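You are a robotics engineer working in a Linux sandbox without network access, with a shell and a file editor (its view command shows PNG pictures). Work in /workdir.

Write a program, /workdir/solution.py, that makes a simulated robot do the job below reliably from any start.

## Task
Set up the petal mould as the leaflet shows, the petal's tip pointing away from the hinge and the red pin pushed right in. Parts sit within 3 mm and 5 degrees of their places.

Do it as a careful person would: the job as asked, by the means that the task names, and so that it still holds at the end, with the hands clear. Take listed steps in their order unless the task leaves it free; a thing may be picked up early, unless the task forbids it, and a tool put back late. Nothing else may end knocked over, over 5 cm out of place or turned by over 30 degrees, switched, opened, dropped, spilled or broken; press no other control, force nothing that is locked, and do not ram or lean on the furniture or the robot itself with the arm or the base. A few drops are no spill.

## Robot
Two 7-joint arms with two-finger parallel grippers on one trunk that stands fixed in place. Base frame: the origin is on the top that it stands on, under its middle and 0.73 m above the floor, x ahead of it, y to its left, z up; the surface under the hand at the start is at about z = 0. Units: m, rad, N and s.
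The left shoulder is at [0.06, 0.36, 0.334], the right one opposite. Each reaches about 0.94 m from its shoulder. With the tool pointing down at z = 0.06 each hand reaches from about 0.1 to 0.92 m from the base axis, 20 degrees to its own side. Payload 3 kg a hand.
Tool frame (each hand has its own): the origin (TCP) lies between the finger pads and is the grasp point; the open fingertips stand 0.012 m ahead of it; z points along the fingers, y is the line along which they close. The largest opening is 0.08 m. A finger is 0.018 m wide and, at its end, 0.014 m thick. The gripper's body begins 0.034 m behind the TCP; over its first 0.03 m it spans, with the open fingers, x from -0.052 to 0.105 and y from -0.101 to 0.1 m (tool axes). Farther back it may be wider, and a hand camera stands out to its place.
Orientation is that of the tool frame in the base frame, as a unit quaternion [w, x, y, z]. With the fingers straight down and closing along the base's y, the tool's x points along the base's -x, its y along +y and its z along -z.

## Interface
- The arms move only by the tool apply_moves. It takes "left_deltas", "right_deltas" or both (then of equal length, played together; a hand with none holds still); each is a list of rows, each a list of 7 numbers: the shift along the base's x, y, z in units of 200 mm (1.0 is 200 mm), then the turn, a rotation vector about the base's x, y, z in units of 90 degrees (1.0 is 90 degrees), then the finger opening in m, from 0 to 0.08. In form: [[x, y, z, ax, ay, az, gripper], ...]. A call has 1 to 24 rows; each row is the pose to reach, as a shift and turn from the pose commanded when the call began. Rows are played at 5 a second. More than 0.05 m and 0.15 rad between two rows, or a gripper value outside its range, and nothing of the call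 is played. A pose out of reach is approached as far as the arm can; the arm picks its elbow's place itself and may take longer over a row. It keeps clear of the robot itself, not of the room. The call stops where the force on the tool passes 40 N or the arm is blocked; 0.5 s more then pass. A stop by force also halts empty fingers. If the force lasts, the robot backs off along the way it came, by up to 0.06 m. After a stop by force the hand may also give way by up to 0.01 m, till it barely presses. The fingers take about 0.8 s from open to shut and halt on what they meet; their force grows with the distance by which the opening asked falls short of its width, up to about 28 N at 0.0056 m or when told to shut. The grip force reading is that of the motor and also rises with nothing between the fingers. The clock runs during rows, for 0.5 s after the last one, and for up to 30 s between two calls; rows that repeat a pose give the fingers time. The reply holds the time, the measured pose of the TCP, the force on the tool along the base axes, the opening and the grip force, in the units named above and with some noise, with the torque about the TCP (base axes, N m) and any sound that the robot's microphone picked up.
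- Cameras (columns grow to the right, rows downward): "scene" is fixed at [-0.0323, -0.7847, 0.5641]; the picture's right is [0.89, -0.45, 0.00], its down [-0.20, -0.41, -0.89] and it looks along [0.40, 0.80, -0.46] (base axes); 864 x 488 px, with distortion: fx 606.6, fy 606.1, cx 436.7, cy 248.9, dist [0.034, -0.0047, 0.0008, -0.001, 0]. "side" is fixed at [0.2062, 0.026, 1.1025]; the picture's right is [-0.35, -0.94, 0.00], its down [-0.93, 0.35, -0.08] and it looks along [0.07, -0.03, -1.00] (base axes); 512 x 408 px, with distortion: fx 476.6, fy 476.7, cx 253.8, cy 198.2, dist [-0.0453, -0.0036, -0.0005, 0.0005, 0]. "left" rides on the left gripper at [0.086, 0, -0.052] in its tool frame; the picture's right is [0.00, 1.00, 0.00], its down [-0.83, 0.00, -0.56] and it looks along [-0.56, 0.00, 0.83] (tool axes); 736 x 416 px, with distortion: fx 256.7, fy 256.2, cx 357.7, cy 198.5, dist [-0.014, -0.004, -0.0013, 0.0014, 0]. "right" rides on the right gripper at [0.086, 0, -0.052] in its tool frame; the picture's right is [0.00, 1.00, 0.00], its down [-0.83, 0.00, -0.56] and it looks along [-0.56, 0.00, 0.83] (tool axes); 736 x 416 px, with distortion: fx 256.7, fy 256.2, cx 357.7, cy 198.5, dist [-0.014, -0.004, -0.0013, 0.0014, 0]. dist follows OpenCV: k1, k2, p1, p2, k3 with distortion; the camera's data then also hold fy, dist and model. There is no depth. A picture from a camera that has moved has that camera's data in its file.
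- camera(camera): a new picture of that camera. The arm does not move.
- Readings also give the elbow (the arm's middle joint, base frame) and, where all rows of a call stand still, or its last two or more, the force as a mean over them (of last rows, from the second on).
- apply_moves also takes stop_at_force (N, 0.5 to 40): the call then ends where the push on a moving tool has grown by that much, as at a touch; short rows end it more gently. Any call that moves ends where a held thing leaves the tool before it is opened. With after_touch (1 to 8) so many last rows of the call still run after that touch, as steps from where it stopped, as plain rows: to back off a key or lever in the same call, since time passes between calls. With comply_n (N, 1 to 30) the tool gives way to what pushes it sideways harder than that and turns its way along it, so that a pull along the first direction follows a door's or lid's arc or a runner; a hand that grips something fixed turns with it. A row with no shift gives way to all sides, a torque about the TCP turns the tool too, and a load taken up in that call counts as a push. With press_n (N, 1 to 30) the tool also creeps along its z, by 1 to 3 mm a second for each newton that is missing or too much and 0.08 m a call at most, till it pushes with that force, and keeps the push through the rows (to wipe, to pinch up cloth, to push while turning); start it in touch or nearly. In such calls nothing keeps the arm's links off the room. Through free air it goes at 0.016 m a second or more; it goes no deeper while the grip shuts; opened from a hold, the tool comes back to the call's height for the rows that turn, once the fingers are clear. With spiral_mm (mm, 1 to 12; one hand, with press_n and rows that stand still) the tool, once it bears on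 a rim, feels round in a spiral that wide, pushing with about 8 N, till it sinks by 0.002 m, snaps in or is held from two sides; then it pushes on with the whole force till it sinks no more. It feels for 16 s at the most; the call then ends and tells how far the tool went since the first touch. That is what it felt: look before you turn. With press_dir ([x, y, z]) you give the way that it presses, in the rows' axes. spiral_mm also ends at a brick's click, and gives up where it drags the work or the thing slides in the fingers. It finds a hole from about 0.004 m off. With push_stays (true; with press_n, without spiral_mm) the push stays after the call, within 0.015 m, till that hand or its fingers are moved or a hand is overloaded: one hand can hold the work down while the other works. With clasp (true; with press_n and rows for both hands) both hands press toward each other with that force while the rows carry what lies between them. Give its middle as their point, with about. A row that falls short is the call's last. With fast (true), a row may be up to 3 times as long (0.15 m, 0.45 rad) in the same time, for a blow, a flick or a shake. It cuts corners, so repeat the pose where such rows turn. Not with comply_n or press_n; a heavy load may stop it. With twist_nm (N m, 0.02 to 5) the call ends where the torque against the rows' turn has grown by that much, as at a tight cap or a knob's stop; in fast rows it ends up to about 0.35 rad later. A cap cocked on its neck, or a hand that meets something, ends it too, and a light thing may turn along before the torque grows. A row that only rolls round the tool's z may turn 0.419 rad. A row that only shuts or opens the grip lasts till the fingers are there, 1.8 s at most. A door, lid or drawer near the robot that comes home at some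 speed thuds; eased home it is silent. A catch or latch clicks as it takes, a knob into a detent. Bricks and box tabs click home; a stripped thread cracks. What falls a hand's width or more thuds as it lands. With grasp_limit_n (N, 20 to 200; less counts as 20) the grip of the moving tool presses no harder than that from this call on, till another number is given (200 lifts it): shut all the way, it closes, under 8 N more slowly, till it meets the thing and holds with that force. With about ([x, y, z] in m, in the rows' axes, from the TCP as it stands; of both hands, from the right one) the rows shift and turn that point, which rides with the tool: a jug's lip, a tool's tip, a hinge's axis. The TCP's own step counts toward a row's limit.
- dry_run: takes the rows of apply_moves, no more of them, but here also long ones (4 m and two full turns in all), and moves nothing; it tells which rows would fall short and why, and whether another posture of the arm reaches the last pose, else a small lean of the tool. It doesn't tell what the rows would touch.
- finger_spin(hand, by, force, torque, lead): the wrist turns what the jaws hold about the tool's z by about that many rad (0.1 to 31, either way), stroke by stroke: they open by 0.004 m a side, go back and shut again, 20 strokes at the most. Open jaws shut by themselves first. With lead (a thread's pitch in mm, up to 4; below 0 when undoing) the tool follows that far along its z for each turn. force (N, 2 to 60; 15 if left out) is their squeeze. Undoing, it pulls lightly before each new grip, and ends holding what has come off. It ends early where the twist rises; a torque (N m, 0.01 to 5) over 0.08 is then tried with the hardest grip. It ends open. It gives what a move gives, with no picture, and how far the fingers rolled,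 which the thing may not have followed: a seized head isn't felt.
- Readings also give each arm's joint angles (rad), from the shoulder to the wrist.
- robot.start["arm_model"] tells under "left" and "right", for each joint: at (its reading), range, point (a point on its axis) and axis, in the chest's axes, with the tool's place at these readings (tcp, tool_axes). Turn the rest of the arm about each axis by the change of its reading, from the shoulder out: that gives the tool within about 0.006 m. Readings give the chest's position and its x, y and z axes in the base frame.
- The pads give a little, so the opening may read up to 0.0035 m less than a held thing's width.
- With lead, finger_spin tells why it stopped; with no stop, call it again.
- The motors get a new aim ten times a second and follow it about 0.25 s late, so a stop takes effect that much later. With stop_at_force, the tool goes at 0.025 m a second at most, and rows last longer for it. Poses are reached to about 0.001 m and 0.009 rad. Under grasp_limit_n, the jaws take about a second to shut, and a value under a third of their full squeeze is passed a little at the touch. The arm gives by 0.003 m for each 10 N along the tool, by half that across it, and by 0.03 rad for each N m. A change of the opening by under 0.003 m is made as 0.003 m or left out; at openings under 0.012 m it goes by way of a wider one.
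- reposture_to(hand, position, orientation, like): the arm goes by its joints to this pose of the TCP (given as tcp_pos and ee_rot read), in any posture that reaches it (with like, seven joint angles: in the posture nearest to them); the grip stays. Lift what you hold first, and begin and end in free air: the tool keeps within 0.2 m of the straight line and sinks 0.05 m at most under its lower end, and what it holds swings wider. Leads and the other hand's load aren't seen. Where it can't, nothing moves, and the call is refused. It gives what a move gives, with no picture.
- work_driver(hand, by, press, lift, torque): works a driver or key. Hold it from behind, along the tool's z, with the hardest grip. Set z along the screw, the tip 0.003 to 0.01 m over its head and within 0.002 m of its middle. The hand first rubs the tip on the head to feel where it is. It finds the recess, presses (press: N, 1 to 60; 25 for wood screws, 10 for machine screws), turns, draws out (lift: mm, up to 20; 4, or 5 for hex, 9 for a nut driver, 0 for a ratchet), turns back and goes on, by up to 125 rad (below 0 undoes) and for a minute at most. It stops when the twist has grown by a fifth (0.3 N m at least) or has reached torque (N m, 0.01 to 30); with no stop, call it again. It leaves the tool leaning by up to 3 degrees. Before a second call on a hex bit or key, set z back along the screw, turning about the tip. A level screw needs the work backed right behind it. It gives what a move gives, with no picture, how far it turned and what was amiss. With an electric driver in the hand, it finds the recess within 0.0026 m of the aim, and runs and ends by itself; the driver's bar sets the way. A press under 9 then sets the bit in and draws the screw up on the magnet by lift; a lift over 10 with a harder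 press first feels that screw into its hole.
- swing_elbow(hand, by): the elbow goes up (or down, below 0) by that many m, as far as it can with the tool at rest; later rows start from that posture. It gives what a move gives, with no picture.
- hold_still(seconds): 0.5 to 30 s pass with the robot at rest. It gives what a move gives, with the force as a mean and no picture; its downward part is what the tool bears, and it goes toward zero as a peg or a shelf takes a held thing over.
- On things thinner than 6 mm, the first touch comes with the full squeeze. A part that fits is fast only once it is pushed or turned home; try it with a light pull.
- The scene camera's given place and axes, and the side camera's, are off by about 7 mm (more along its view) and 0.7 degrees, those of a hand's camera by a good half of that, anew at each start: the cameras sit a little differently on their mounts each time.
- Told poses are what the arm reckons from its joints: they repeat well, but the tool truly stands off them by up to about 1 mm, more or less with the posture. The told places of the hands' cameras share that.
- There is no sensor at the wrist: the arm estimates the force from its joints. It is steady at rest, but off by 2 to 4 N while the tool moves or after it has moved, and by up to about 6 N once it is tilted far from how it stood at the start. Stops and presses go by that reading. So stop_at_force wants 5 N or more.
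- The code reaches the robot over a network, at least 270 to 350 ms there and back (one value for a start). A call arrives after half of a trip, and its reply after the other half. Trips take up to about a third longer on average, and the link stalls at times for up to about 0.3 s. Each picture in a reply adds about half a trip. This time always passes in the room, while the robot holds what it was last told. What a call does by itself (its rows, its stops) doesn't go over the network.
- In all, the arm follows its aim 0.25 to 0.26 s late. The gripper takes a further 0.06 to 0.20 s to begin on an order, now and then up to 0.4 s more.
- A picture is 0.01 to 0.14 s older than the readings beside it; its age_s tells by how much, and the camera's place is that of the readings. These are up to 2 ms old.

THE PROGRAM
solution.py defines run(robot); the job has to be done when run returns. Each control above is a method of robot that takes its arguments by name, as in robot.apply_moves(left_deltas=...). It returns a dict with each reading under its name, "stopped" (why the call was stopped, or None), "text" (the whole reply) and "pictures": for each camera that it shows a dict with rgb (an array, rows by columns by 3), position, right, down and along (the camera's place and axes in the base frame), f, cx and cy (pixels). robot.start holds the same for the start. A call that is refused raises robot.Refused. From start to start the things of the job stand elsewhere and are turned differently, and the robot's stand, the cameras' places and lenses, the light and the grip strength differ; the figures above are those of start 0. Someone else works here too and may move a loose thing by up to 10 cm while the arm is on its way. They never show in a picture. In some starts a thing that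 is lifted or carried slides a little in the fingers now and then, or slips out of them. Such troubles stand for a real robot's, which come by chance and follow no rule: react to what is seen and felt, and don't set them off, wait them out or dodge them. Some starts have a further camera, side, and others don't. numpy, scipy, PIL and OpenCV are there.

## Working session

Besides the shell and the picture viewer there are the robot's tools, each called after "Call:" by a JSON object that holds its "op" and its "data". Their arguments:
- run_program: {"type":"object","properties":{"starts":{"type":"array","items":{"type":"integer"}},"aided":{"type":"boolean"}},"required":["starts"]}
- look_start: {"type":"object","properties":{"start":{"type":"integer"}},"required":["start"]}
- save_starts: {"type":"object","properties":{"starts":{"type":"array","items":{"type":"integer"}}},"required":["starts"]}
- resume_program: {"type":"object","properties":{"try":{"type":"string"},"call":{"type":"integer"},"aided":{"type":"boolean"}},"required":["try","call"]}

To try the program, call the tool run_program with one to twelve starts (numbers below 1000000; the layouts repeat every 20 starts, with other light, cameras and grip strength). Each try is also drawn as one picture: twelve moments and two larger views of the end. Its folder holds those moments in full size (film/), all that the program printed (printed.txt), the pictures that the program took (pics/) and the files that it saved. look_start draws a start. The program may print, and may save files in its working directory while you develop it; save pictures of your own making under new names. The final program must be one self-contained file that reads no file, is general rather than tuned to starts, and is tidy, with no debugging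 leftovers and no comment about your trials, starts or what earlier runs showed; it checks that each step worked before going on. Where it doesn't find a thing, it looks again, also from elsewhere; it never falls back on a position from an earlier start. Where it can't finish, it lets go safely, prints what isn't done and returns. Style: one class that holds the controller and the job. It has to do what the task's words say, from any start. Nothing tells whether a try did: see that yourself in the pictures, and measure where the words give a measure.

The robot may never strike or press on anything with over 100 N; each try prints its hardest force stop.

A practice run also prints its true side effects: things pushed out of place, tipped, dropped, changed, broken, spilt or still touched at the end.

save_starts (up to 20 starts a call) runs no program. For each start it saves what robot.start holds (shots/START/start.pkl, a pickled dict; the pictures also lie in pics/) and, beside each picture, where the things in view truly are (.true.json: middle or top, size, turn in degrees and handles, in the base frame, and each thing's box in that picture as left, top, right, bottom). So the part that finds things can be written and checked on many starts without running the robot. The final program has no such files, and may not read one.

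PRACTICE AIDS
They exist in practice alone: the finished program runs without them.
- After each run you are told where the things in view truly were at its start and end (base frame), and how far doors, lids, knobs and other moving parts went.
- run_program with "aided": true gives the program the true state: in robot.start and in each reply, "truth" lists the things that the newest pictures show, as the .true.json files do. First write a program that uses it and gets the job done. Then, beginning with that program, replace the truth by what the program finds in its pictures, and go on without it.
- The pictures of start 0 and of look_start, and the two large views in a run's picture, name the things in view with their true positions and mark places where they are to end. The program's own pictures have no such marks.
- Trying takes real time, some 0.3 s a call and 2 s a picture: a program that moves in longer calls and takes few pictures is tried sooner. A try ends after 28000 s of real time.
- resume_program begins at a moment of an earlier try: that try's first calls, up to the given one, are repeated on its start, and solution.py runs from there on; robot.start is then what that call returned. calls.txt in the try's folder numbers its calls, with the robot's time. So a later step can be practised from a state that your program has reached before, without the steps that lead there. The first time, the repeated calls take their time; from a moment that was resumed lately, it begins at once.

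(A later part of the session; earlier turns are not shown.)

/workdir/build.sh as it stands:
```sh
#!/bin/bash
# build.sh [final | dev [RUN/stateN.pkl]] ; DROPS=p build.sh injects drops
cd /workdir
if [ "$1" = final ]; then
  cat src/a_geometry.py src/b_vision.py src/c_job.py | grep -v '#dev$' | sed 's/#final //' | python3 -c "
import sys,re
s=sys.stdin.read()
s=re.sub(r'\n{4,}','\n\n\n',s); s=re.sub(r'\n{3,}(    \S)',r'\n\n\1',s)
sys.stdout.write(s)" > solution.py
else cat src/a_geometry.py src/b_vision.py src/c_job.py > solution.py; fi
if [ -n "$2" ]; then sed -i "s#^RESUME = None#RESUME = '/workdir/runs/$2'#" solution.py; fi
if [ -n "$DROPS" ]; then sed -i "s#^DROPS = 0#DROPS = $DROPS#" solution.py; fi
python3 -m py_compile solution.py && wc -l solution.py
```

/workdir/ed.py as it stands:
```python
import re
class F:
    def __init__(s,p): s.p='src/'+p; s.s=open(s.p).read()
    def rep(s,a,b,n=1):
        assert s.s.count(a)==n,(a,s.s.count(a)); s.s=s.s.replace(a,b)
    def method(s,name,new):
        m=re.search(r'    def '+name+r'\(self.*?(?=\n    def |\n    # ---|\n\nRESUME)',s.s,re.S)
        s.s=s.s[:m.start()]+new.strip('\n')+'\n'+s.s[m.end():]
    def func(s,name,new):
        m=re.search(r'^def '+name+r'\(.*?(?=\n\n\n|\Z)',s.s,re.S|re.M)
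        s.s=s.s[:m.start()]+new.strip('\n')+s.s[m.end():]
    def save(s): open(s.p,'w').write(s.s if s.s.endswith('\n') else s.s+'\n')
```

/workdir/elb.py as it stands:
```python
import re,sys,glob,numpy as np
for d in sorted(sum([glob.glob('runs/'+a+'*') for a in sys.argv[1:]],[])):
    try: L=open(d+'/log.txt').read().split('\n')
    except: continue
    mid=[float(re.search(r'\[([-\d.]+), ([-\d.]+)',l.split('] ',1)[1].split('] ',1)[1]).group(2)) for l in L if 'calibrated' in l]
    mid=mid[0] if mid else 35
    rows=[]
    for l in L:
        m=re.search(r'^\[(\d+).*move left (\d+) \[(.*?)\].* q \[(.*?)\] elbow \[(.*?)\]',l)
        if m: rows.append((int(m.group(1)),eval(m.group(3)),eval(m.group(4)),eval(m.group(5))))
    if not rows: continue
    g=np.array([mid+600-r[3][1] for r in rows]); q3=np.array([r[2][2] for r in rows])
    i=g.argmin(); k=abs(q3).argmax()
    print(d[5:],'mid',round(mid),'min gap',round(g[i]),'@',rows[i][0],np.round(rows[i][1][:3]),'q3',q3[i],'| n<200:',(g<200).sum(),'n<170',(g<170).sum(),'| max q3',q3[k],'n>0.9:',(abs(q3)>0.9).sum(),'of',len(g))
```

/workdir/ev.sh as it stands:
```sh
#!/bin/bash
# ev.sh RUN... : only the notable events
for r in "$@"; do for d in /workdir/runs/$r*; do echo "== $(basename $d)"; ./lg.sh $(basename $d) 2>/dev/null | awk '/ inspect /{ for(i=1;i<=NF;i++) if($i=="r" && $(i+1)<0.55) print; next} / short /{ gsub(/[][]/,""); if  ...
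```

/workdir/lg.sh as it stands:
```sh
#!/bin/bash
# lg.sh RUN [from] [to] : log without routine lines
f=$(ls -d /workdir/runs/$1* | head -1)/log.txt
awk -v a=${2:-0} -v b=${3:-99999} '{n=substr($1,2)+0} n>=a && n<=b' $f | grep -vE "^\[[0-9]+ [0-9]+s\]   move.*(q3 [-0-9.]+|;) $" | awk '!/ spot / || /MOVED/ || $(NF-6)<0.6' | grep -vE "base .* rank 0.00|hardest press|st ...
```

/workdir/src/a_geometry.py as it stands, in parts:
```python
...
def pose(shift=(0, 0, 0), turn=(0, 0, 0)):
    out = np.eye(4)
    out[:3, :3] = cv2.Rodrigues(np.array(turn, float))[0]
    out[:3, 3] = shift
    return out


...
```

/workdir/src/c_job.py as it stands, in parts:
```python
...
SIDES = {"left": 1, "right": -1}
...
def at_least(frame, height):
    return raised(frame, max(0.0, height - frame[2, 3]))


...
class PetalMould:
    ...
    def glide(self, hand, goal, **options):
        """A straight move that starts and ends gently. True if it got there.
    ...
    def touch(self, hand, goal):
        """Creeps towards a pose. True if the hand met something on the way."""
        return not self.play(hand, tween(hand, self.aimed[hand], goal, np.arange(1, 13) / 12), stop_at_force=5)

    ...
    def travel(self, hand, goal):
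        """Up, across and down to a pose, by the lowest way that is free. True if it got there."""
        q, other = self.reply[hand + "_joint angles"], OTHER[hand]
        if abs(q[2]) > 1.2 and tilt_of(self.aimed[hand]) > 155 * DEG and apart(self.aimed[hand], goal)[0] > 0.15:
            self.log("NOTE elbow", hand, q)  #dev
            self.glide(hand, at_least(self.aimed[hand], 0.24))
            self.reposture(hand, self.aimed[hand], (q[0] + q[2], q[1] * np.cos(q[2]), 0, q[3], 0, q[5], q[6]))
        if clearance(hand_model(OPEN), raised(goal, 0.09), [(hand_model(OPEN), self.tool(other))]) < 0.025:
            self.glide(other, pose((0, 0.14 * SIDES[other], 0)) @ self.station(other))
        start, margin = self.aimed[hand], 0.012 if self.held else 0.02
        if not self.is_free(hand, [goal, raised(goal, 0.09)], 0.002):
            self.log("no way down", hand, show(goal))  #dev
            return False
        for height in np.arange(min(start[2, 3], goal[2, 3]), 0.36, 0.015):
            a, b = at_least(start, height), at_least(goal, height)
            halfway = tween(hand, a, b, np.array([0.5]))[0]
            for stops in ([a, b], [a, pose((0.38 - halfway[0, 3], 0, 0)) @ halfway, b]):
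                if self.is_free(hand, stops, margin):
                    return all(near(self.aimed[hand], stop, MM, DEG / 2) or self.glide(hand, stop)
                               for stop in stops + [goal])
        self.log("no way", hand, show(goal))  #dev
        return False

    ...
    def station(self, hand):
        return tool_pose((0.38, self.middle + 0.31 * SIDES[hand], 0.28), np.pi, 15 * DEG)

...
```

```bash
cd /workdir && awk '{n=substr($1,2)+0} n>=169 && n<=246' runs/031_start94/log.txt | grep -vE "state saved| spot (sieve|deckle|plunger|lever|pin|weight|leaf)" | sed -E 's/ err \[[^]]*\] F (\[[^]]*\]) w [0-9.]* q \[[^]]*\]/ \1/; s/, /,/g; s/^\[([0-9]+) [0-9]+s\] +/\1 /; s/\.[0-9]([],])/\1/g;s/move //' | cut -c1-120
```

```text
169 spot grid 168 [305,367,8,-0,0,89] rank 0.81 e 0.87 c 1.00 s 1.00 MOVED
169 NOTE study grid
170 left 8 [379,485,279,-0,-165,0] [-0,-1,0] elbow [-8,405,650] ; 
170 no way down right [255,367,251,-122,-122,-10]
171 left 4 [379,484,279,-0,-165,0] [-0,-1,0] elbow [-8,405,650] ; 
171 no way down right [305,367,251,-122,-122,-10]
171 way grid left [0,0,22,-116,-116,-20] 0.03 -0.4 
172 left 10 [305,417,91,-0,-169,-0] [-0,-1,0] elbow [56,452,647] ; 
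174 left 4 [305,392,91,-0,-169,-0] [0,-0,1] elbow [55,476,639] ; 
175 NOTE swung left [0.054,0.4759,0.639]
176 left 4 [305,371,91,-0,-169,-0] [0,-1,-0] elbow [59,489,634] ; 
176 TEXT left hand out of reach,approached as far as the arm can: row 3 (row 3: the arm would meet the robot's body; sho
177 NOTE swung left [0.0588,0.4889,0.6338]
178 left 4 [305,371,91,-0,-169,-0] [0,-1,-0] elbow [59,489,634] ; 
178 TEXT left hand out of reach,approached as far as the arm can: row 2 (row 2: the arm would meet the robot's body; sho
179 spot grid 179 [305,366,8,0,-0,89] rank 0.88 e 0.94 c 1.00 s 1.00 
179 NOTE drag grid [  -1. -100.    0.]
180 left 1 [305,371,91,-0,-169,-0] [0,-1,-0] elbow [59,489,634] ; 
181 NOTE swung left [0.0588,0.4889,0.6338]
182 left 4 [305,368,76,-0,-165,-0] [-0,-2,1] elbow [100,467,640] ; 
183 NOTE swung left [0.109,0.4001,0.654]
184 left 4 [304,366,61,-0,-160,-0] [0,-2,3] elbow [145,359,649] ; 
185 left 12 [305,366,37,-0,-160,-0] [-0,-0,2] elbow [178,315,635] ; 
186 left 12 [305,366,31,-0,-160,-0] [-0,-3,2] elbow [186,307,631] ; stopped in row 7 (left hand): the force on the tool 
187 left 23 [304,333,31,-0,-160,-0] [-0,0,2] elbow [181,299,631] ; 
188 left 23 [305,299,31,-0,-160,-0] [-0,-2,6] elbow [177,289,631] ; 
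189 left 23 [304,266,31,-0,-160,-0] [-0,-0,5] elbow [173,279,629] ; 
190 left 5 [304,267,71,-0,-160,-0] [-0,-2,1] elbow [136,336,651] ; 
191 left 8 [304,267,209,-0,-160,-0] [1,-2,0] elbow [6,460,640] ; 
192 reposture left [0,0,0,0,0,-0] q [0,-0,-0.25,2.66,-0,1.24,0.14] ; 
193 left 1 [379,344,279,-0,-164,-0] [-1,-2,0] elbow [-12,404,650] ; 
195 spot grid 194 [308,292,8,0,-0,89] rank 0.81 e 0.87 c 1.00 s 1.00 MOVED
195 NOTE study grid
196 left 10 [308,241,101,0,-170,-0] [0,-1,0] elbow [84,355,660] ; 
198 left 6 [380,267,96,0,-170,-0] [-0,-2,-0] elbow [135,340,651] ; 
199 left 6 [308,291,91,0,-170,-0] [1,-3,1] elbow [68,295,654] ; 
200 spot grid 200 [308,292,8,-0,0,89] rank 0.85 e 0.91 c 1.00 s 1.00 
200 way grid left [0,0,22,-116,116,20] 0.03 -0.4 
200 no way down left [307,242,251,179,-1,15]
200 no way down left [308,292,251,179,-1,15]
201 left 7 [308,292,209,0,-170,-0] [-0,-2,-1] elbow [-93,262,606] ; 
202 reposture left [-0,0,0,0,-0,0] q [0,-0,-0.25,2.66,-0,1.23,0.14] ; 
204 NOTE study grid
205 left 8 [380,484,280,0,-164,-0] [1,-2,0] elbow [-7,403,651] ; 
206 right 17 [379,-16,210,125,-125,-2] [3,0,-1] elbow [110,-307,652] ; 
207 right 17 [307,243,141,179,0,15] [2,0,0] elbow [166,-154,564] ; 
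208 right 4 [308,243,111,179,0,15] [0,-1,0] elbow [173,-143,551] ; 
210 left 4 [380,484,280,0,-164,-0] [1,-2,0] elbow [-7,403,651] ; 
211 right 4 [308,243,121,179,0,15] [0,0,-2] elbow [171,-147,555] ; 
212 right 5 [308,292,121,179,0,15] [0,-1,-0] elbow [175,-120,524] ; 
213 right 4 [308,293,90,179,0,15] [-0,-1,-1] elbow [179,-111,509] ; 
214 spot grid 214 [308,292,8,-0,0,89] rank 0.85 e 0.91 c 1.00 s 1.00 
214 way grid left [0,0,22,-116,116,20] 0.03 -0.4 
215 right 17 [343,-61,185,125,-126,-2] [2,2,-0] elbow [86,-331,658] ; 
216 right 17 [379,-415,279,-0,-165,-0] [1,2,-0] elbow [-15,-389,651] ; 
216 no way down left [307,242,251,179,-0,15]
216 no way down left [308,292,251,179,-0,15]
217 reposture left [0,-0,0,-0,-0,0] q [0,-0,-0.25,2.66,-0,1.24,0.14] ; 
218 reposture right [0,0,0,0,-0,-0] q [0.38,-0.46,-0.15,2.64,-0,1.21,0.26] ; 
220 spot base 220 [270,9,8,-0,-0,-89] rank 0.84 e 0.89 c 1.00 s 0.80 MOVED
220 NOTE study grid
221 left 8 [380,484,280,0,-165,0] [-1,-2,2] elbow [-8,405,650] ; 
222 right 23 [319,8,265,-164,68,13] [1,2,-1] elbow [78,-348,660] ; 
223 right 23 [258,292,251,-122,-122,-10] [1,-1,-1] elbow [128,-173,593] ; 
225 right 9 [308,292,91,-122,-122,-10] [-0,0,0] elbow [189,-124,520] ; 
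226 spot grid 226 [308,292,8,0,-0,89] rank 0.87 e 0.93 c 1.00 s 1.00 
226 way grid left [0,0,22,-116,-116,-20] 0.03 -0.4 
227 right 23 [344,-61,186,-163,68,13] [1,2,-2] elbow [89,-334,658] ; 
228 right 23 [380,-416,280,0,-165,0] [1,1,-0] elbow [-13,-373,652] ; 
229 left 11 [308,242,251,-0,-169,0] [0,-1,0] elbow [-63,421,630] ; 
231 left 9 [309,292,91,-0,-169,0] [0,-1,1] elbow [72,301,655] ; 
232 spot grid 232 [308,292,8,-0,0,89] rank 0.83 e 0.89 c 1.00 s 1.00 
232 NOTE drag grid [ -0. -40.   0.]
233 left 1 [309,292,91,-0,-169,0] [0,-1,1] elbow [72,301,655] ; 
234 left 5 [308,292,61,-0,-159,0] [-0,-1,1] elbow [151,349,647] ; 
235 left 12 [308,292,37,-0,-159,0] [-0,-2,0] elbow [190,376,633] ; 
236 left 12 [308,293,31,-0,-159,0] [-0,-3,1] elbow [199,381,629] ; stopped in row 8 (left hand): the force on the tool c
237 left 23 [308,253,31,-0,-160,-0] [-0,1,7] elbow [207,370,625] ; 
238 left 5 [307,252,69,-0,-159,0] [-0,-2,0] elbow [143,334,649] ; 
239 left 8 [307,252,208,-0,-159,0] [0,-2,0] elbow [-44,265,629] ; 
240 reposture left [0,0,0,0,-0,0] q [0,-0,-0.25,2.66,-0,1.23,0.14] ; 
241 left 1 [379,344,279,-0,-165,-0] [-0,-1,1] elbow [-12,404,649] ; 
242 reposture right [0,0,0,0,-0,-0] q [0.39,-0.46,-0.15,2.63,-0.01,1.22,0.26] ; 
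244 way grid left [-26,0,14,179,0,15] 0.072 2.51 
245 left 17 [358,252,91,-122,-121,-10] [-0,-0,0] elbow [125,342,654] ; 
```

```bash
cd /workdir && python3 - <<'E'
from ed import F
f=F('c_job.py')
f.rep('''            self.glide(other, pose((0, 0.14 * SIDES[other], 0)) @ self.station(other))
''','''            self.glide(other, at_least(self.aimed[other], 0.27))
            self.glide(other, pose((0, 0.14 * SIDES[other], 0)) @ self.station(other))
''')
f.save()
E
./build.sh
```

```text
1782 solution.py
```

Call:
{"op": "run_program", "data": {"starts": [102,103,104,105,106,108,110,112,113,115,117,118]}}

```text
start 102: the program ran to its end; ended at 499 s after 245 calls; force stops 0; side effects: none; picture: runs/032_start102/film.png
truly, at the start (base frame, m): drain grid middle [0.365, 0.32, 0.023], turned -90.0 degrees; wire sieve plate middle [0.365, -0.26, 0.022], turned -90.0 degrees; petal deckle middle [0.525, 0.361, 0.018], turned -39.0 degrees; petal plunger middle [0.312, 0.206, 0.033], turned -173.0 degrees; press lever middle [0.493, -0.314, 0.03], turned -135.0 degrees; hinge pin middle [0.452, -0.07, 0.027], turned -90.0 degrees; iron weight middle [0.39, 0.01, 0.022], turned 81.0 degrees; petal mould leaflet middle [0.628, 0.002, 0.133], turned -91.0 degrees; blue craft board middle [0.35, 0.03, 0.014], turned -90.0 degrees; mould base middle [0.275, 0.035, 0.063], turned -90.0 degrees
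truly, at the end (base frame, m): drain grid middle [0.275, 0.03, 0.033], turned -90.0 degrees; wire sieve plate middle [0.275, 0.03, 0.04], turned -90.0 degrees; petal deckle middle [0.274, 0.031, 0.053], turned -90.0 degrees; petal plunger middle [0.274, 0.03, 0.067], turned -89.0 degrees; press lever middle [0.275, 0.043, 0.112], turned -90.0 degrees; hinge pin middle [0.27, 0.135, 0.102], turned -90.0 degrees; iron weight middle [0.275, -0.051, 0.123], turned 19.0 degrees; mould base middle [0.275, 0.035, 0.063], turned -90.0 degrees; blue craft board middle [0.35, 0.03, 0.014], turned -90.0 degrees; petal mould leaflet middle [0.628, 0.002, 0.133], turned -91.0 degrees

start 103: the program ran to its end; ended at 618 s after 295 calls; force stops 0; side effects: none; picture: runs/032_start103/film.png
truly, at the start (base frame, m): drain grid middle [0.365, 0.27, 0.023], turned -90.0 degrees; wire sieve plate middle [0.365, -0.31, 0.022], turned -90.0 degrees; petal deckle middle [0.51, 0.326, 0.019], turned 134.0 degrees; petal plunger middle [0.393, 0.107, 0.033], turned 119.0 degrees; press lever middle [0.463, -0.294, 0.03], turned 66.0 degrees; hinge pin middle [0.452, -0.12, 0.027], turned -90.0 degrees; iron weight middle [0.413, -0.02, 0.022], turned 148.0 degrees; petal mould leaflet middle [0.627, -0.009, 0.133], turned -90.0 degrees; blue craft board middle [0.35, -0.02, 0.014], turned -90.0 degrees; mould base middle [0.275, -0.015, 0.063], turned -90.0 degrees
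truly, at the end (base frame, m): drain grid middle [0.275, -0.021, 0.033], turned -90.0 degrees; wire sieve plate middle [0.275, -0.02, 0.04], turned -90.0 degrees; petal deckle middle [0.275, -0.02, 0.053], turned -90.0 degrees; petal plunger middle [0.275, -0.021, 0.067], turned -89.0 degrees; press lever middle [0.275, -0.008, 0.112], turned -90.0 degrees; hinge pin middle [0.27, 0.084, 0.102], turned -90.0 degrees; iron weight middle [0.275, -0.101, 0.123], turned 96.0 degrees; mould base middle [0.275, -0.015, 0.063], turned -90.0 degrees; blue craft board middle [0.35, -0.02, 0.014], turned -90.0 degrees; petal mould leaflet middle [0.627, -0.009, 0.133], turned -90.0 degrees

start 104: the program ran to its end; ended at 446 s after 220 calls; force stops 0; side effects: none; picture: runs/032_start104/film.png
truly, at the start (base frame, m): drain grid middle [0.365, 0.32, 0.023], turned -90.0 degrees; wire sieve plate middle [0.365, -0.26, 0.022], turned -90.0 degrees; petal deckle middle [0.469, 0.322, 0.019], turned 100.0 degrees; petal plunger middle [0.424, 0.127, 0.033], turned -64.0 degrees; press lever middle [0.447, -0.333, 0.03], turned 106.0 degrees; hinge pin middle [0.452, -0.07, 0.027], turned -90.0 degrees; iron weight middle [0.389, -0.128, 0.022], turned -14.0 degrees; petal mould leaflet middle [0.625, 0.03, 0.133], turned -90.0 degrees; blue craft board middle [0.35, 0.03, 0.014], turned -90.0 degrees; mould base middle [0.275, 0.035, 0.063], turned -90.0 degrees
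truly, at the end (base frame, m): drain grid middle [0.275, 0.03, 0.033], turned -90.0 degrees; wire sieve plate middle [0.275, 0.03, 0.04], turned -90.0 degrees; petal deckle middle [0.276, 0.03, 0.053], turned -90.0 degrees; petal plunger middle [0.276, 0.03, 0.067], turned -91.0 degrees; press lever middle [0.276, 0.043, 0.112], turned -90.0 degrees; hinge pin middle [0.27, 0.135, 0.102], turned -90.0 degrees; iron weight middle [0.276, -0.05, 0.123], turned -105.0 degrees; mould base middle [0.275, 0.035, 0.063], turned -90.0 degrees; blue craft board middle [0.35, 0.03, 0.014], turned -90.0 degrees; petal mould leaflet middle [0.625, 0.03, 0.133], turned -90.0 degrees

start 105: the program ran to its end; ended at 556 s after 255 calls; force stops 0; side effects: none; picture: runs/032_start105/film.png
truly, at the start (base frame, m): drain grid middle [0.365, 0.32, 0.023], turned -90.0 degrees; wire sieve plate middle [0.365, -0.26, 0.022], turned -90.0 degrees; petal deckle middle [0.478, 0.338, 0.019], turned 46.0 degrees; petal plunger middle [0.413, 0.148, 0.033], turned -117.0 degrees; press lever middle [0.48, -0.205, 0.03], turned 76.0 degrees; hinge pin middle [0.452, -0.07, 0.027], turned -90.0 degrees; iron weight middle [0.416, -0.01, 0.022], turned -99.0 degrees; petal mould leaflet middle [0.625, 0.03, 0.133], turned -90.0 degrees; blue craft board middle [0.35, 0.03, 0.014], turned -90.0 degrees
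truly, at the end (base frame, m): drain grid middle [0.275, 0.03, 0.033], turned 90.0 degrees; wire sieve plate middle [0.275, 0.031, 0.04], turned -90.0 degrees; petal deckle middle [0.276, 0.03, 0.053], turned -90.0 degrees; petal plunger middle [0.276, 0.03, 0.067], turned -90.0 degrees; press lever middle [0.275, 0.043, 0.112], turned -90.0 degrees; hinge pin middle [0.27, 0.134, 0.102], turned -90.0 degrees; iron weight middle [0.276, -0.05, 0.123], turned -161.0 degrees; mould base middle [0.275, 0.035, 0.063], turned -90.0 degrees; blue craft board middle [0.35, 0.03, 0.014], turned -90.0 degrees; petal mould leaflet middle [0.625, 0.03, 0.133], turned -90.0 degrees

start 106: the program ran to its end; ended at 561 s after 262 calls; force stops 0; side effects: none; picture: runs/032_start106/film.png
truly, at the start (base frame, m): drain grid middle [0.365, 0.32, 0.023], turned -90.0 degrees; wire sieve plate middle [0.365, -0.26, 0.022], turned -90.0 degrees; petal deckle middle [0.523, 0.318, 0.019], turned -11.0 degrees; petal plunger middle [0.453, 0.046, 0.033], turned 103.0 degrees; press lever middle [0.447, -0.329, 0.03], turned 93.0 degrees; hinge pin middle [0.452, -0.07, 0.027], turned -90.0 degrees; iron weight middle [0.372, 0.157, 0.022], turned -169.0 degrees; petal mould leaflet middle [0.635, 0.05, 0.133], turned -89.0 degrees; blue craft board middle [0.35, 0.03, 0.014], turned -90.0 degrees; mould base middle [0.275, 0.035, 0.063], turned -90.0 degrees
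truly, at the end (base frame, m): drain grid middle [0.275, 0.03, 0.033], turned -90.0 degrees; wire sieve plate middle [0.275, 0.03, 0.04], turned -90.0 degrees; petal deckle middle [0.274, 0.03, 0.053], turned -90.0 degrees; petal plunger middle [0.274, 0.03, 0.067], turned -90.0 degrees; press lever middle [0.275, 0.042, 0.112], turned -90.0 degrees; hinge pin middle [0.27, 0.135, 0.102], turned -90.0 degrees; iron weight middle [0.276, -0.05, 0.123], turned 142.0 degrees; mould base middle [0.275, 0.035, 0.063], turned -90.0 degrees; blue craft board middle [0.35, 0.03, 0.014], turned -90.0 degrees; petal mould leaflet middle [0.635, 0.05, 0.133], turned -89.0 degrees

start 108: the program ran to its end; ended at 687 s after 301 calls; force stops 0; side effects: none; picture: runs/032_start108/film.png
truly, at the start (base frame, m): drain grid middle [0.365, 0.32, 0.023], turned -90.0 degrees; wire sieve plate middle [0.365, -0.26, 0.022], turned -90.0 degrees; petal deckle middle [0.438, 0.328, 0.019], turned 88.0 degrees; petal plunger middle [0.437, 0.09, 0.033], turned -153.0 degrees; press lever middle [0.456, -0.319, 0.03], turned 80.0 degrees; hinge pin middle [0.452, -0.07, 0.027], turned -90.0 degrees; iron weight middle [0.418, -0.007, 0.022], turned -102.0 degrees; petal mould leaflet middle [0.632, 0.118, 0.133], turned -91.0 degrees
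truly, at the end (base frame, m): drain grid middle [0.275, 0.029, 0.033], turned -90.0 degrees; wire sieve plate middle [0.275, 0.03, 0.04], turned -90.0 degrees; petal deckle middle [0.276, 0.031, 0.053], turned -90.0 degrees; petal plunger middle [0.276, 0.03, 0.067], turned -91.0 degrees; press lever middle [0.275, 0.043, 0.112], turned -90.0 degrees; hinge pin middle [0.269, 0.135, 0.102], turned -90.0 degrees; iron weight middle [0.276, -0.051, 0.123], turned -163.0 degrees; petal mould leaflet middle [0.632, 0.118, 0.133], turned -91.0 degrees; mould base middle [0.275, 0.035, 0.063], turned -90.0 degrees; blue craft board middle [0.35, 0.03, 0.014], turned -90.0 degrees

start 110: the program ran to its end; ended at 507 s after 247 calls; force stops 0; side effects: none; picture: runs/032_start110/film.png
truly, at the start (base frame, m): drain grid middle [0.365, 0.32, 0.023], turned -90.0 degrees; wire sieve plate middle [0.365, -0.26, 0.022], turned -90.0 degrees; petal deckle middle [0.484, 0.333, 0.019], turned 143.0 degrees; petal plunger middle [0.446, 0.16, 0.033], turned -170.0 degrees; press lever middle [0.465, -0.247, 0.03], turned -90.0 degrees; hinge pin middle [0.452, -0.07, 0.027], turned -90.0 degrees; iron weight middle [0.38, 0.038, 0.022], turned 165.0 degrees; petal mould leaflet middle [0.625, 0.03, 0.133], turned -90.0 degrees; mould base middle [0.275, 0.035, 0.063], turned -90.0 degrees; blue craft board middle [0.35, 0.03, 0.014], turned -90.0 degrees
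truly, at the end (base frame, m): drain grid middle [0.275, 0.03, 0.033], turned -90.0 degrees; wire sieve plate middle [0.275, 0.03, 0.04], turned -90.0 degrees; petal deckle middle [0.274, 0.031, 0.053], turned -90.0 degrees; petal plunger middle [0.274, 0.03, 0.067], turned -89.0 degrees; press lever middle [0.275, 0.043, 0.112], turned -90.0 degrees; hinge pin middle [0.27, 0.135, 0.102], turned -90.0 degrees; iron weight middle [0.276, -0.051, 0.123], turned 98.0 degrees; mould base middle [0.275, 0.035, 0.063], turned -90.0 degrees; blue craft board middle [0.35, 0.03, 0.014], turned -90.0 degrees; petal mould leaflet middle [0.625, 0.03, 0.133], turned -90.0 degrees

start 112: the program ran to its end; ended at 578 s after 267 calls; force stops 0; side effects: none; picture: runs/032_start112/film.png
truly, at the start (base frame, m): drain grid middle [0.365, 0.32, 0.023], turned -90.0 degrees; wire sieve plate middle [0.365, -0.26, 0.022], turned -90.0 degrees; petal deckle middle [0.477, 0.332, 0.019], turned -124.0 degrees; petal plunger middle [0.411, 0.088, 0.033], turned -157.0 degrees; press lever middle [0.443, -0.2, 0.03], turned 87.0 degrees; hinge pin middle [0.452, -0.07, 0.027], turned -90.0 degrees; iron weight middle [0.406, -0.015, 0.022], turned 144.0 degrees; petal mould leaflet middle [0.625, 0.03, 0.133], turned -90.0 degrees; blue craft board middle [0.35, 0.03, 0.014], turned -90.0 degrees; mould base middle [0.275, 0.035, 0.063], turned -90.0 degrees
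truly, at the end (base frame, m): drain grid middle [0.275, 0.029, 0.033], turned 90.0 degrees; wire sieve plate middle [0.275, 0.03, 0.04], turned -90.0 degrees; petal deckle middle [0.276, 0.03, 0.053], turned -90.0 degrees; petal plunger middle [0.276, 0.03, 0.067], turned -91.0 degrees; press lever middle [0.275, 0.043, 0.112], turned -91.0 degrees; hinge pin middle [0.27, 0.136, 0.102], turned -90.0 degrees; iron weight middle [0.274, -0.05, 0.123], turned 83.0 degrees; mould base middle [0.275, 0.035, 0.063], turned -90.0 degrees; blue craft board middle [0.35, 0.03, 0.014], turned -90.0 degrees; petal mould leaflet middle [0.625, 0.03, 0.133], turned -90.0 degrees

start 113: the program ran to its end; ended at 605 s after 294 calls; force stops 0; side effects: none; picture: runs/032_start113/film.png
truly, at the start (base frame, m): drain grid middle [0.365, 0.32, 0.023], turned -90.0 degrees; wire sieve plate middle [0.365, -0.26, 0.022], turned -90.0 degrees; petal deckle middle [0.494, 0.335, 0.019], turned -96.0 degrees; petal plunger middle [0.408, 0.082, 0.033], turned -51.0 degrees; press lever middle [0.437, -0.345, 0.03], turned 78.0 degrees; hinge pin middle [0.452, -0.07, 0.027], turned -90.0 degrees; iron weight middle [0.394, -0.023, 0.022], turned -180.0 degrees; petal mould leaflet middle [0.631, 0.028, 0.133], turned -90.0 degrees
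truly, at the end (base frame, m): drain grid middle [0.275, 0.03, 0.033], turned -90.0 degrees; wire sieve plate middle [0.275, 0.03, 0.04], turned -90.0 degrees; petal deckle middle [0.276, 0.031, 0.053], turned -90.0 degrees; petal plunger middle [0.276, 0.03, 0.067], turned -91.0 degrees; press lever middle [0.275, 0.042, 0.112], turned -90.0 degrees; hinge pin middle [0.27, 0.135, 0.102], turned -90.0 degrees; iron weight middle [0.275, -0.052, 0.123], turned -157.0 degrees; mould base middle [0.275, 0.035, 0.063], turned -90.0 degrees; blue craft board middle [0.35, 0.03, 0.014], turned -90.0 degrees; petal mould leaflet middle [0.631, 0.028, 0.133], turned -90.0 degrees

start 115: the program ran to its end; ended at 552 s after 259 calls; force stops 0; side effects: none; picture: runs/032_start115/film.png
truly, at the start (base frame, m): drain grid middle [0.365, 0.32, 0.023], turned -90.0 degrees; wire sieve plate middle [0.365, -0.26, 0.022], turned -90.0 degrees; petal deckle middle [0.474, 0.379, 0.019], turned -120.0 degrees; petal plunger middle [0.397, 0.116, 0.033], turned 132.0 degrees; press lever middle [0.465, -0.247, 0.03], turned -90.0 degrees; hinge pin middle [0.452, -0.07, 0.027], turned -90.0 degrees; iron weight middle [0.403, 0.007, 0.022], turned 81.0 degrees; petal mould leaflet middle [0.634, 0.0, 0.133], turned -91.0 degrees; blue craft board middle [0.35, 0.03, 0.014], turned -90.0 degrees
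truly, at the end (base frame, m): drain grid middle [0.275, 0.031, 0.033], turned 90.0 degrees; wire sieve plate middle [0.275, 0.03, 0.04], turned -90.0 degrees; petal deckle middle [0.275, 0.031, 0.053], turned -90.0 degrees; petal plunger middle [0.274, 0.031, 0.067], turned -90.0 degrees; press lever middle [0.275, 0.043, 0.112], turned -90.0 degrees; hinge pin middle [0.27, 0.135, 0.102], turned -90.0 degrees; iron weight middle [0.274, -0.051, 0.123], turned 19.0 degrees; mould base middle [0.275, 0.035, 0.063], turned -90.0 degrees; blue craft board middle [0.35, 0.03, 0.014], turned -90.0 degrees; petal mould leaflet middle [0.634, 0.0, 0.133], turned -91.0 degrees

start 117: the program ran to its end; ended at 457 s after 223 calls; force stops 0; side effects: none; picture: runs/032_start117/film.png
truly, at the start (base frame, m): drain grid middle [0.365, 0.32, 0.023], turned -90.0 degrees; wire sieve plate middle [0.365, -0.26, 0.022], turned -90.0 degrees; petal deckle middle [0.498, 0.356, 0.019], turned 35.0 degrees; petal plunger middle [0.429, 0.149, 0.033], turned 89.0 degrees; press lever middle [0.492, -0.305, 0.03], turned -96.0 degrees; hinge pin middle [0.452, -0.07, 0.027], turned -90.0 degrees; iron weight middle [0.401, 0.031, 0.022], turned 10.0 degrees; petal mould leaflet middle [0.628, 0.051, 0.133], turned -89.0 degrees; blue craft board middle [0.35, 0.03, 0.014], turned -90.0 degrees; mould base middle [0.275, 0.035, 0.063], turned -90.0 degrees
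truly, at the end (base frame, m): drain grid middle [0.275, 0.03, 0.033], turned -90.0 degrees; wire sieve plate middle [0.275, 0.031, 0.04], turned -90.0 degrees; petal deckle middle [0.276, 0.03, 0.053], turned -90.0 degrees; petal plunger middle [0.276, 0.03, 0.067], turned -91.0 degrees; press lever middle [0.275, 0.043, 0.112], turned -90.0 degrees; hinge pin middle [0.27, 0.135, 0.102], turned -89.0 degrees; iron weight middle [0.275, -0.051, 0.123], turned -47.0 degrees; mould base middle [0.275, 0.035, 0.063], turned -90.0 degrees; blue craft board middle [0.35, 0.03, 0.014], turned -90.0 degrees; petal mould leaflet middle [0.628, 0.051, 0.133], turned -89.0 degrees

start 118: the program ran to its end; ended at 522 s after 251 calls; force stops 0; side effects: none; picture: runs/032_start118/film.png
truly, at the start (base frame, m): drain grid middle [0.365, 0.32, 0.023], turned -90.0 degrees; wire sieve plate middle [0.365, -0.26, 0.022], turned -90.0 degrees; petal deckle middle [0.465, 0.3, 0.019], turned -90.0 degrees; petal plunger middle [0.404, 0.11, 0.033], turned 116.0 degrees; press lever middle [0.497, -0.293, 0.03], turned -140.0 degrees; hinge pin middle [0.452, -0.07, 0.027], turned -90.0 degrees; iron weight middle [0.326, -0.145, 0.022], turned 87.0 degrees; petal mould leaflet middle [0.625, 0.03, 0.133], turned -90.0 degrees; blue craft board middle [0.35, 0.03, 0.014], turned -90.0 degrees
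truly, at the end (base frame, m): drain grid middle [0.275, 0.03, 0.033], turned -90.0 degrees; wire sieve plate middle [0.275, 0.031, 0.04], turned -90.0 degrees; petal deckle middle [0.274, 0.031, 0.053], turned -90.0 degrees; petal plunger middle [0.274, 0.031, 0.067], turned -89.0 degrees; press lever middle [0.275, 0.043, 0.112], turned -90.0 degrees; hinge pin middle [0.27, 0.136, 0.102], turned -90.0 degrees; iron weight middle [0.275, -0.05, 0.123], turned 101.0 degrees; mould base middle [0.275, 0.035, 0.063], turned -90.0 degrees; blue craft board middle [0.35, 0.03, 0.014], turned -90.0 degrees; petal mould leaflet middle [0.625, 0.03, 0.133], turned -90.0 degrees
```

```bash
cd /workdir; ./ev.sh 032 | grep -vE "pinched 0.053|short [0-9]\.[0-9] 0" | cut -c1-90; python3 elb.py 032 | cut -c1-50
```

```text
== 032_start102
115 aside plunger [340,227,9,0,0,180]
== 032_start103
78 NOTE study deckle
92 aside deckle [457,320,9,0,0,60]
111 check [-0,0,0,0,0,0] r 0.02 e 0.06 c 0.25 s 0.77
117 spot deckle [456,241,9,0,0,59] r 0.90 M
182 NOTE study lever
196 aside lever [457,-300,9,0,0,120]
== 032_start104
== 032_start105
135 NOTE study lever
153 aside lever [442,-210,9,0,0,120]
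== 032_start106
86 spot deckle [522,318,9,-0,6,-10] r 0.68 M
99 aside deckle [455,327,9,0,0,-60]
231 spot weight [370,101,8,0,0,-3] r 0.80 M
== 032_start108
24 NOTE study grid
38 move left 4 [435,266,45,3,179,0] w 0.0 held thing left the tool
45 NOTE study grid
49 way grid left [46,0,7,0,179,0] 0.064 -0.25 ROUGH
59 aside grid False
59 NOTE put aside grid [257,-192,9,0,-0,90]
230 move right 4 [424,-70,50,-179,1,-0] w 0.0 held thing left the tool
== 032_start110
78 NOTE study deckle
92 aside deckle [480,347,9,0,0,90]
== 032_start112
136 NOTE study lever
150 aside lever [440,-212,9,0,0,120]
172 move right 14 [420,-179,44,88,156,0] w 0.0 held thing left the tool
179 spot lever [439,-211,8,0,0,120] r 0.85 M
== 032_start113
89 aside deckle [482,347,9,0,0,-90]
112 move left 14 [404,129,94,-122,-121,-10] w 0.0 held thing left the tool
119 spot deckle [427,207,9,0,0,-90] r 0.87 M
169 short 14.6  0.4  0.6
259 move left 13 [349,-50,186,154,-90,1] w 0.007 held thing left the tool
266 spot weight [384,-87,9,0,0,3] r 0.91 M
== 032_start115
36 spot deckle [462,350,9,0,0,-120] r 0.90 M
65 NOTE study sieve
69 spot sieve [364,-260,19,0,0,89] r 0.90 M
165 move right 14 [439,-221,70,126,-127,0] w 0.0 held thing left the tool
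172 spot lever [460,-239,8,0,0,-89] r 0.88 M
== 032_start117
== 032_start118
77 NOTE study deckle
92 aside deckle [457,310,9,0,0,-120]
032_start102 mid 35 min gap 211 @ 129 [372. 262. 2
032_start103 mid -15 min gap 182 @ 147 [374. 178. 
032_start104 mid 34 min gap 262 @ 1 [380. 274. 349
032_start105 mid 36 min gap 217 @ 108 [390. 271. 2
032_start106 mid 35 min gap 206 @ 227 [371. 277. 1
032_start108 mid 36 min gap 218 @ 61 [329. 196. 14
032_start110 mid 36 min gap 233 @ 101 [380. 347. 2
032_start112 mid 36 min gap 229 @ 109 [386. 194. 2
032_start113 mid 35 min gap 230 @ 117 [380. 345. 2
032_start115 mid 36 min gap 212 @ 32 [364. 294. 21
032_start117 mid 34 min gap 258 @ 192 [389. 165. 1
032_start118 mid 35 min gap 213 @ 131 [378. 204. 2
```

View /workdir/runs/032_start108/film.png

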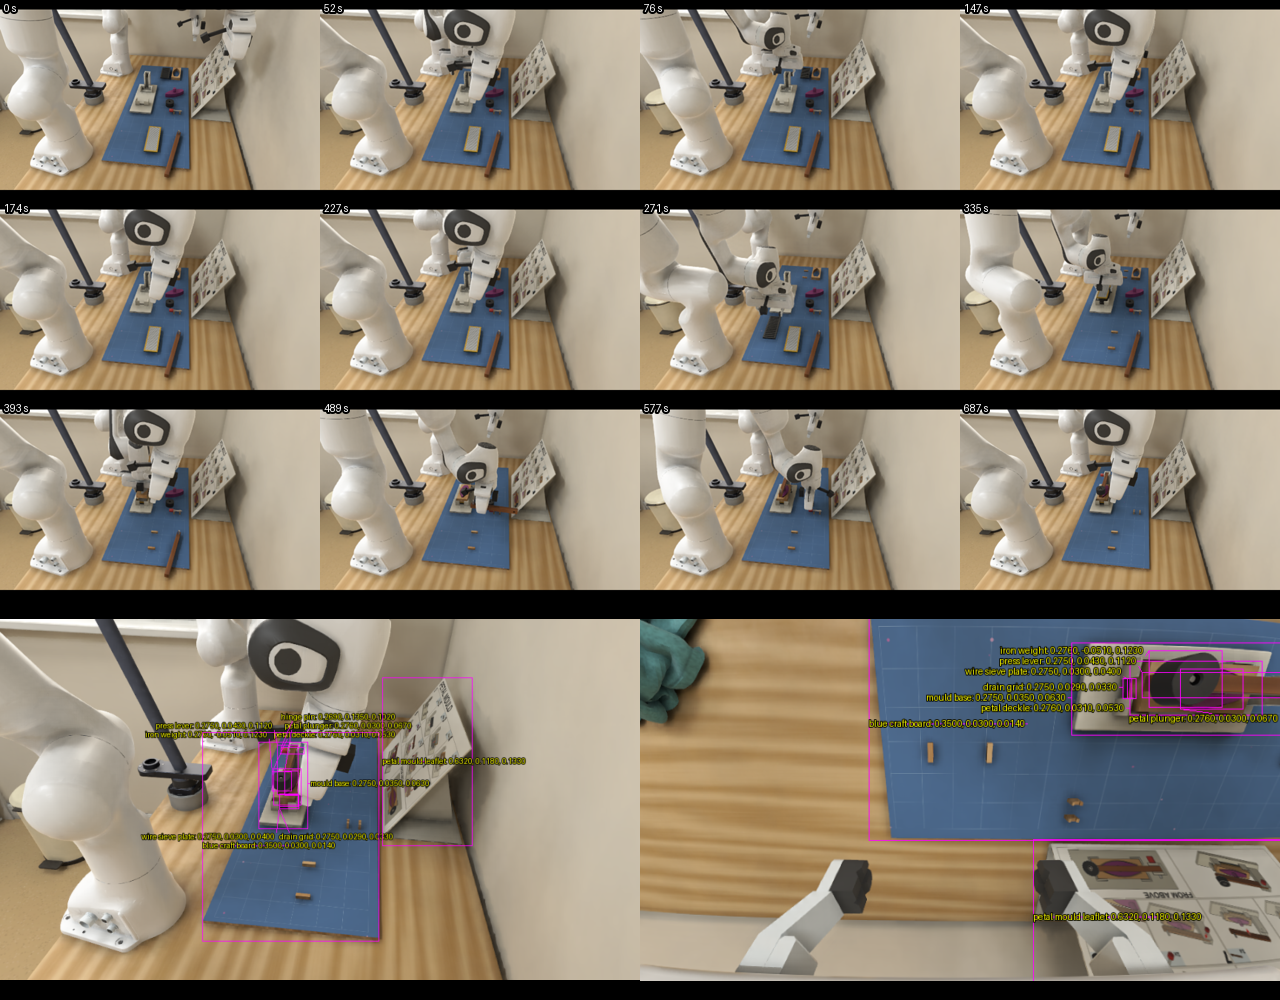

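```bash
cd /workdir && ./lg.sh 032_start113 160 182 | grep -vE "reposture|state" | sed -E 's/ err \[[^]]*\]//' | cut -c1-130; echo; grep -E "spot sieve" runs/032_start115/log.txt | cut -c1-130;  ./lg.sh 032_start108 22 50 | grep -vE "reposture|state" | sed -E 's/ err \[[^]]*\]//' | cut -c1-130; awk '{n=substr($1,2)+0} n>=35 && n<=38' runs/032_start108/log.txt | sed -E 's/ q \[.*//' | cut -c1-170
```

```text
164 held slid [0.6,1.2,-0.6,-0.2,-0.2,-0.3] r 0.66 e 0.87 c 0.86 s 0.63
164 base [275.3,35.4,9,0,0,-90.2] r 0.67 e 0.83 c 1.00 s 0.41
166 held slid [-0.1,-0.2,0.3,-0.1,-0.2,0.1] r 0.66 e 0.86 c 0.87 s 0.63
166 base [276.1,35.4,9.5,0,0,-90.1] r 0.67 e 0.81 c 1.00 s 0.47
166 off [-0.1,-0.3,7.8,-0.2,0,-0.6]
168 move left 4 [275.2,29.3,99.1,-166.6,-67,0] F [-1.4,-2.5,0.6] w 0.0174 STOP row 3  force on the tool changed by as much as was 
169 held slid [0.4,-0.3,-0.4,-0.3,0.5,-0.3] r 0.57 e 0.76 c 0.90 s 0.46
169 base [276.1,35.3,9.5,0,0,-90.1] r 0.65 e 0.81 c 1.00 s 0.40
169 short [14.6  0.4  0.6]
173 held slid [-0.6,0.1,0.5,0.4,-0.4,0] r 0.68 e 0.86 c 0.89 s 0.61
173 base [275.5,35.4,8.7,0,0,-90.2] r 0.67 e 0.84 c 1.00 s 0.42
175 held slid [0.4,0.1,0.2,-0.2,0.6,0.1] r 0.67 e 0.86 c 0.87 s 0.63
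175 base [276.2,35.3,9.5,0,0,-90.2] r 0.65 e 0.79 c 1.00 s 0.47
175 off [-0.8,0.4,7.1,0.2,-0.1,-0.3]
178 held slid [0.4,-0.3,-0.5,-0.2,-0.6,-0.2] r 0.57 e 0.79 c 0.91 s 0.40
178 base [276.1,35.4,9.4,0,0,-90.1] r 0.62 e 0.80 c 1.00 s 0.37
178 short [-0.7  0.1  1. ]

[6 8s] spot sieve 6 [367.6, -256.3, 4.4, 0.8, 0.3, 90.2] rank 0.87 e 0.97 c 1.00 s 1.00 
[69 191s] spot sieve 69 [364.0, -260.8, 19.1, -0.0, -0.0, 89.9] rank 0.90 e 0.92 c 1.00 s 0.94 MOVED
[77 207s] spot sieve 77 [364.2, -260.4, 19.1, 0.0, -0.0, 90.0] rank 0.92 e 0.93 c 1.00 s 0.96 
24 spot pin 23 [451.9,-69,27,0,0,0] r 0.79 e 0.79 c 1.00 s 0.98 MOVED
24 spot grid 23 [364.7,321.2,18.4,0,0,90.2] r 0.89 e 0.89 c 1.00 s 1.00 MOVED
24 spot weight 23 [417.4,-6.2,9,0,0,2.2] r 0.92 e 0.92 c 1.00 s 1.00 MOVED
24 spot deckle 23 [437.4,329.1,9,0,0,88] r 0.89 e 0.95 c 1.00 s 0.78 MOVED
24 board [[ 0.1975 -0.3725]
24 NOTE study grid
28 way deckle left [-62.8,0,16,127.3,127.3,0] 0.03 2.7 
36 check [-0.1,-0.8,-0.5,-0.4,-0.2,0.1] r 0.48 e 0.73 c 0.80 s 0.49
38 move left 4 [435.5,266.1,45.1,3.1,179.9,0] F [-3,-0.7,-0.7] w 0.0 STOP row 4  held thing left the tool; the commanded pose is n
45 NOTE study grid
49 way grid left [46,0,7,0,179.9,0] 0.064 -0.25 ROUGH
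[35 152s]   move left 5 [435.8, 266.1, 25.0, 3.1, 179.9, 0.0] err [0.5, -0.5, -0.1, 0.0, -0.0, 0.1] F [-3.0, -1.4, 0.8] w 0.0305
[36 152s] check 36 [-0.1, -0.8, -0.5, -0.4, -0.2, 0.1] rank 0.48 e 0.73 c 0.80 s 0.49
[37 154s]   move left 1 [435.7, 266.2, 24.9, 3.1, 179.9, 0.0] err [0.4, -0.4, -0.2, 0.0, -0.0, 0.1] F [-2.8, -1.3, 0.9] w 0.0141
[38 156s]   move left 4 [435.5, 266.1, 45.1, 3.1, 179.9, 0.0] err [0.2, -0.5, 0.0, 0.0, -0.0, 0.1] F [-3.0, -0.7, -0.7] w 0.0
```

```bash
cd /workdir && cp solution.py /tmp/dev_solution.py && ./build.sh final && awk 'length>120{print FILENAME": "NR": "$0}' solution.py | cut -c13-200; python3 -m pyflakes solution.py 2>&1 | head; grep -nE "log\(|#dev|#final|show\(|grade\(|DROPS|RESUME" solution.py
```

```text
1676 solution.py
 227:         "lever": model([prism(rectangle(-106, 106, -8, 8), 0, 20), turned([(10, 4), (39, 4), (42, 2.2)], (93, 0), 2, 16)],
 534:         places = [place for level in (0, 10, -10) for place in likely_places(view, look, BOARD + level * MM, (), around)[:1]]
 538:             results += best_first([fit([view], SHAPES["base"], start, slack, (), (10, 7, 5, 3, 2)) for start in starts])[:1]
 676:             starts += [start @ doubt @ tumble for start, doubt, tumble in product(starts[:1], look.doubts, look.tumbles)]
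 737:             pose=yawed(heading * DEG) @ tool_pose(np.array([shift, aside, height]) * MM, 0, lean * DEG), width=width * MM, rough=False,
 769:                    + grips(6.5, (4,), ENDS, (0,), aside=24.8, cost=1) + grips(6.5, (4,), ENDS, (0,), aside=-24.8, cost=1)
 1091:         return any(self.gap(name, self.where[name], other) < 3 * MM for other in SEATS if other in self.where and other != name)
 1143:             rivals = [fit([view], SHAPES["base"], pose(nudge) @ start, loose, others, (4, 3, 2, 1.5)) for nudge in NUDGES]
 1172:         comfort = min(ease(hand, tool), ((tool[1, 3] - self.middle) * SIDES[hand] + 0.2) / 0.1, (to_walls - 0.07) / 0.03)
 1230:             if tilt_of(tool) < 130 * DEG or not near(tool, lying @ way.grip.pose, (1.5 if way.grip.rough else 2.5) * MM, np.inf):
 1250:         places = spots(np.arange(low[0], high[0], 0.02), np.arange(low[1], high[1], 0.02), (BOARD - shape.sparse[:, 2].min(),))
 1291:                 clearance(shape, pose(distance * direction) @ lying, [thing], 3 * MM) >= gap for thing, gap in zip(things, gaps))]
 1307:             if not ((spot[:2, 3] > low) & (spot[:2, 3] < high)).all() or clearance(shape, spot, self.obstacles(name)) < 0.006:
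 1315:                 merit = min(self.merit(way.hand, pose(share * move) @ tool, way.grip.width, name) for share in (0, 0.5, 1))
 1321:         """A way to bring a part to where it is easier to take: by one of its grips, by dragging, or however it can be."""
 1352:         beside = max((tool @ pose((0, shift, 0)) for shift in (0.05, -0.05)), key=lambda stop: ease(hand, stop) - stop[0, 3])
 1365:                            key=lambda side: -self.merit(side[0], tool_pose(place + (0, 0, 0.12), side[1], 10 * DEG), OPEN))
 1441:         if self.holds() and self.merit(held.hand, frame @ inverse(held.pose), held.width + 0.008, held.name, margin=0) < 0:
 1557:         hand, heading = max(pinches, key=lambda key: min(ease(key[0], self.where["base"] @ pinches[key]), 0.3) - key[1] / 3600)
python3.13: No module named pyflakes
281:# Ranges of log(R/G), log(B/G) and log(G), with the board's blue at (-0.30, 0.31, 0).
354:    red, green, blueness = np.log(soft / blue).transpose(2, 0, 1)
```

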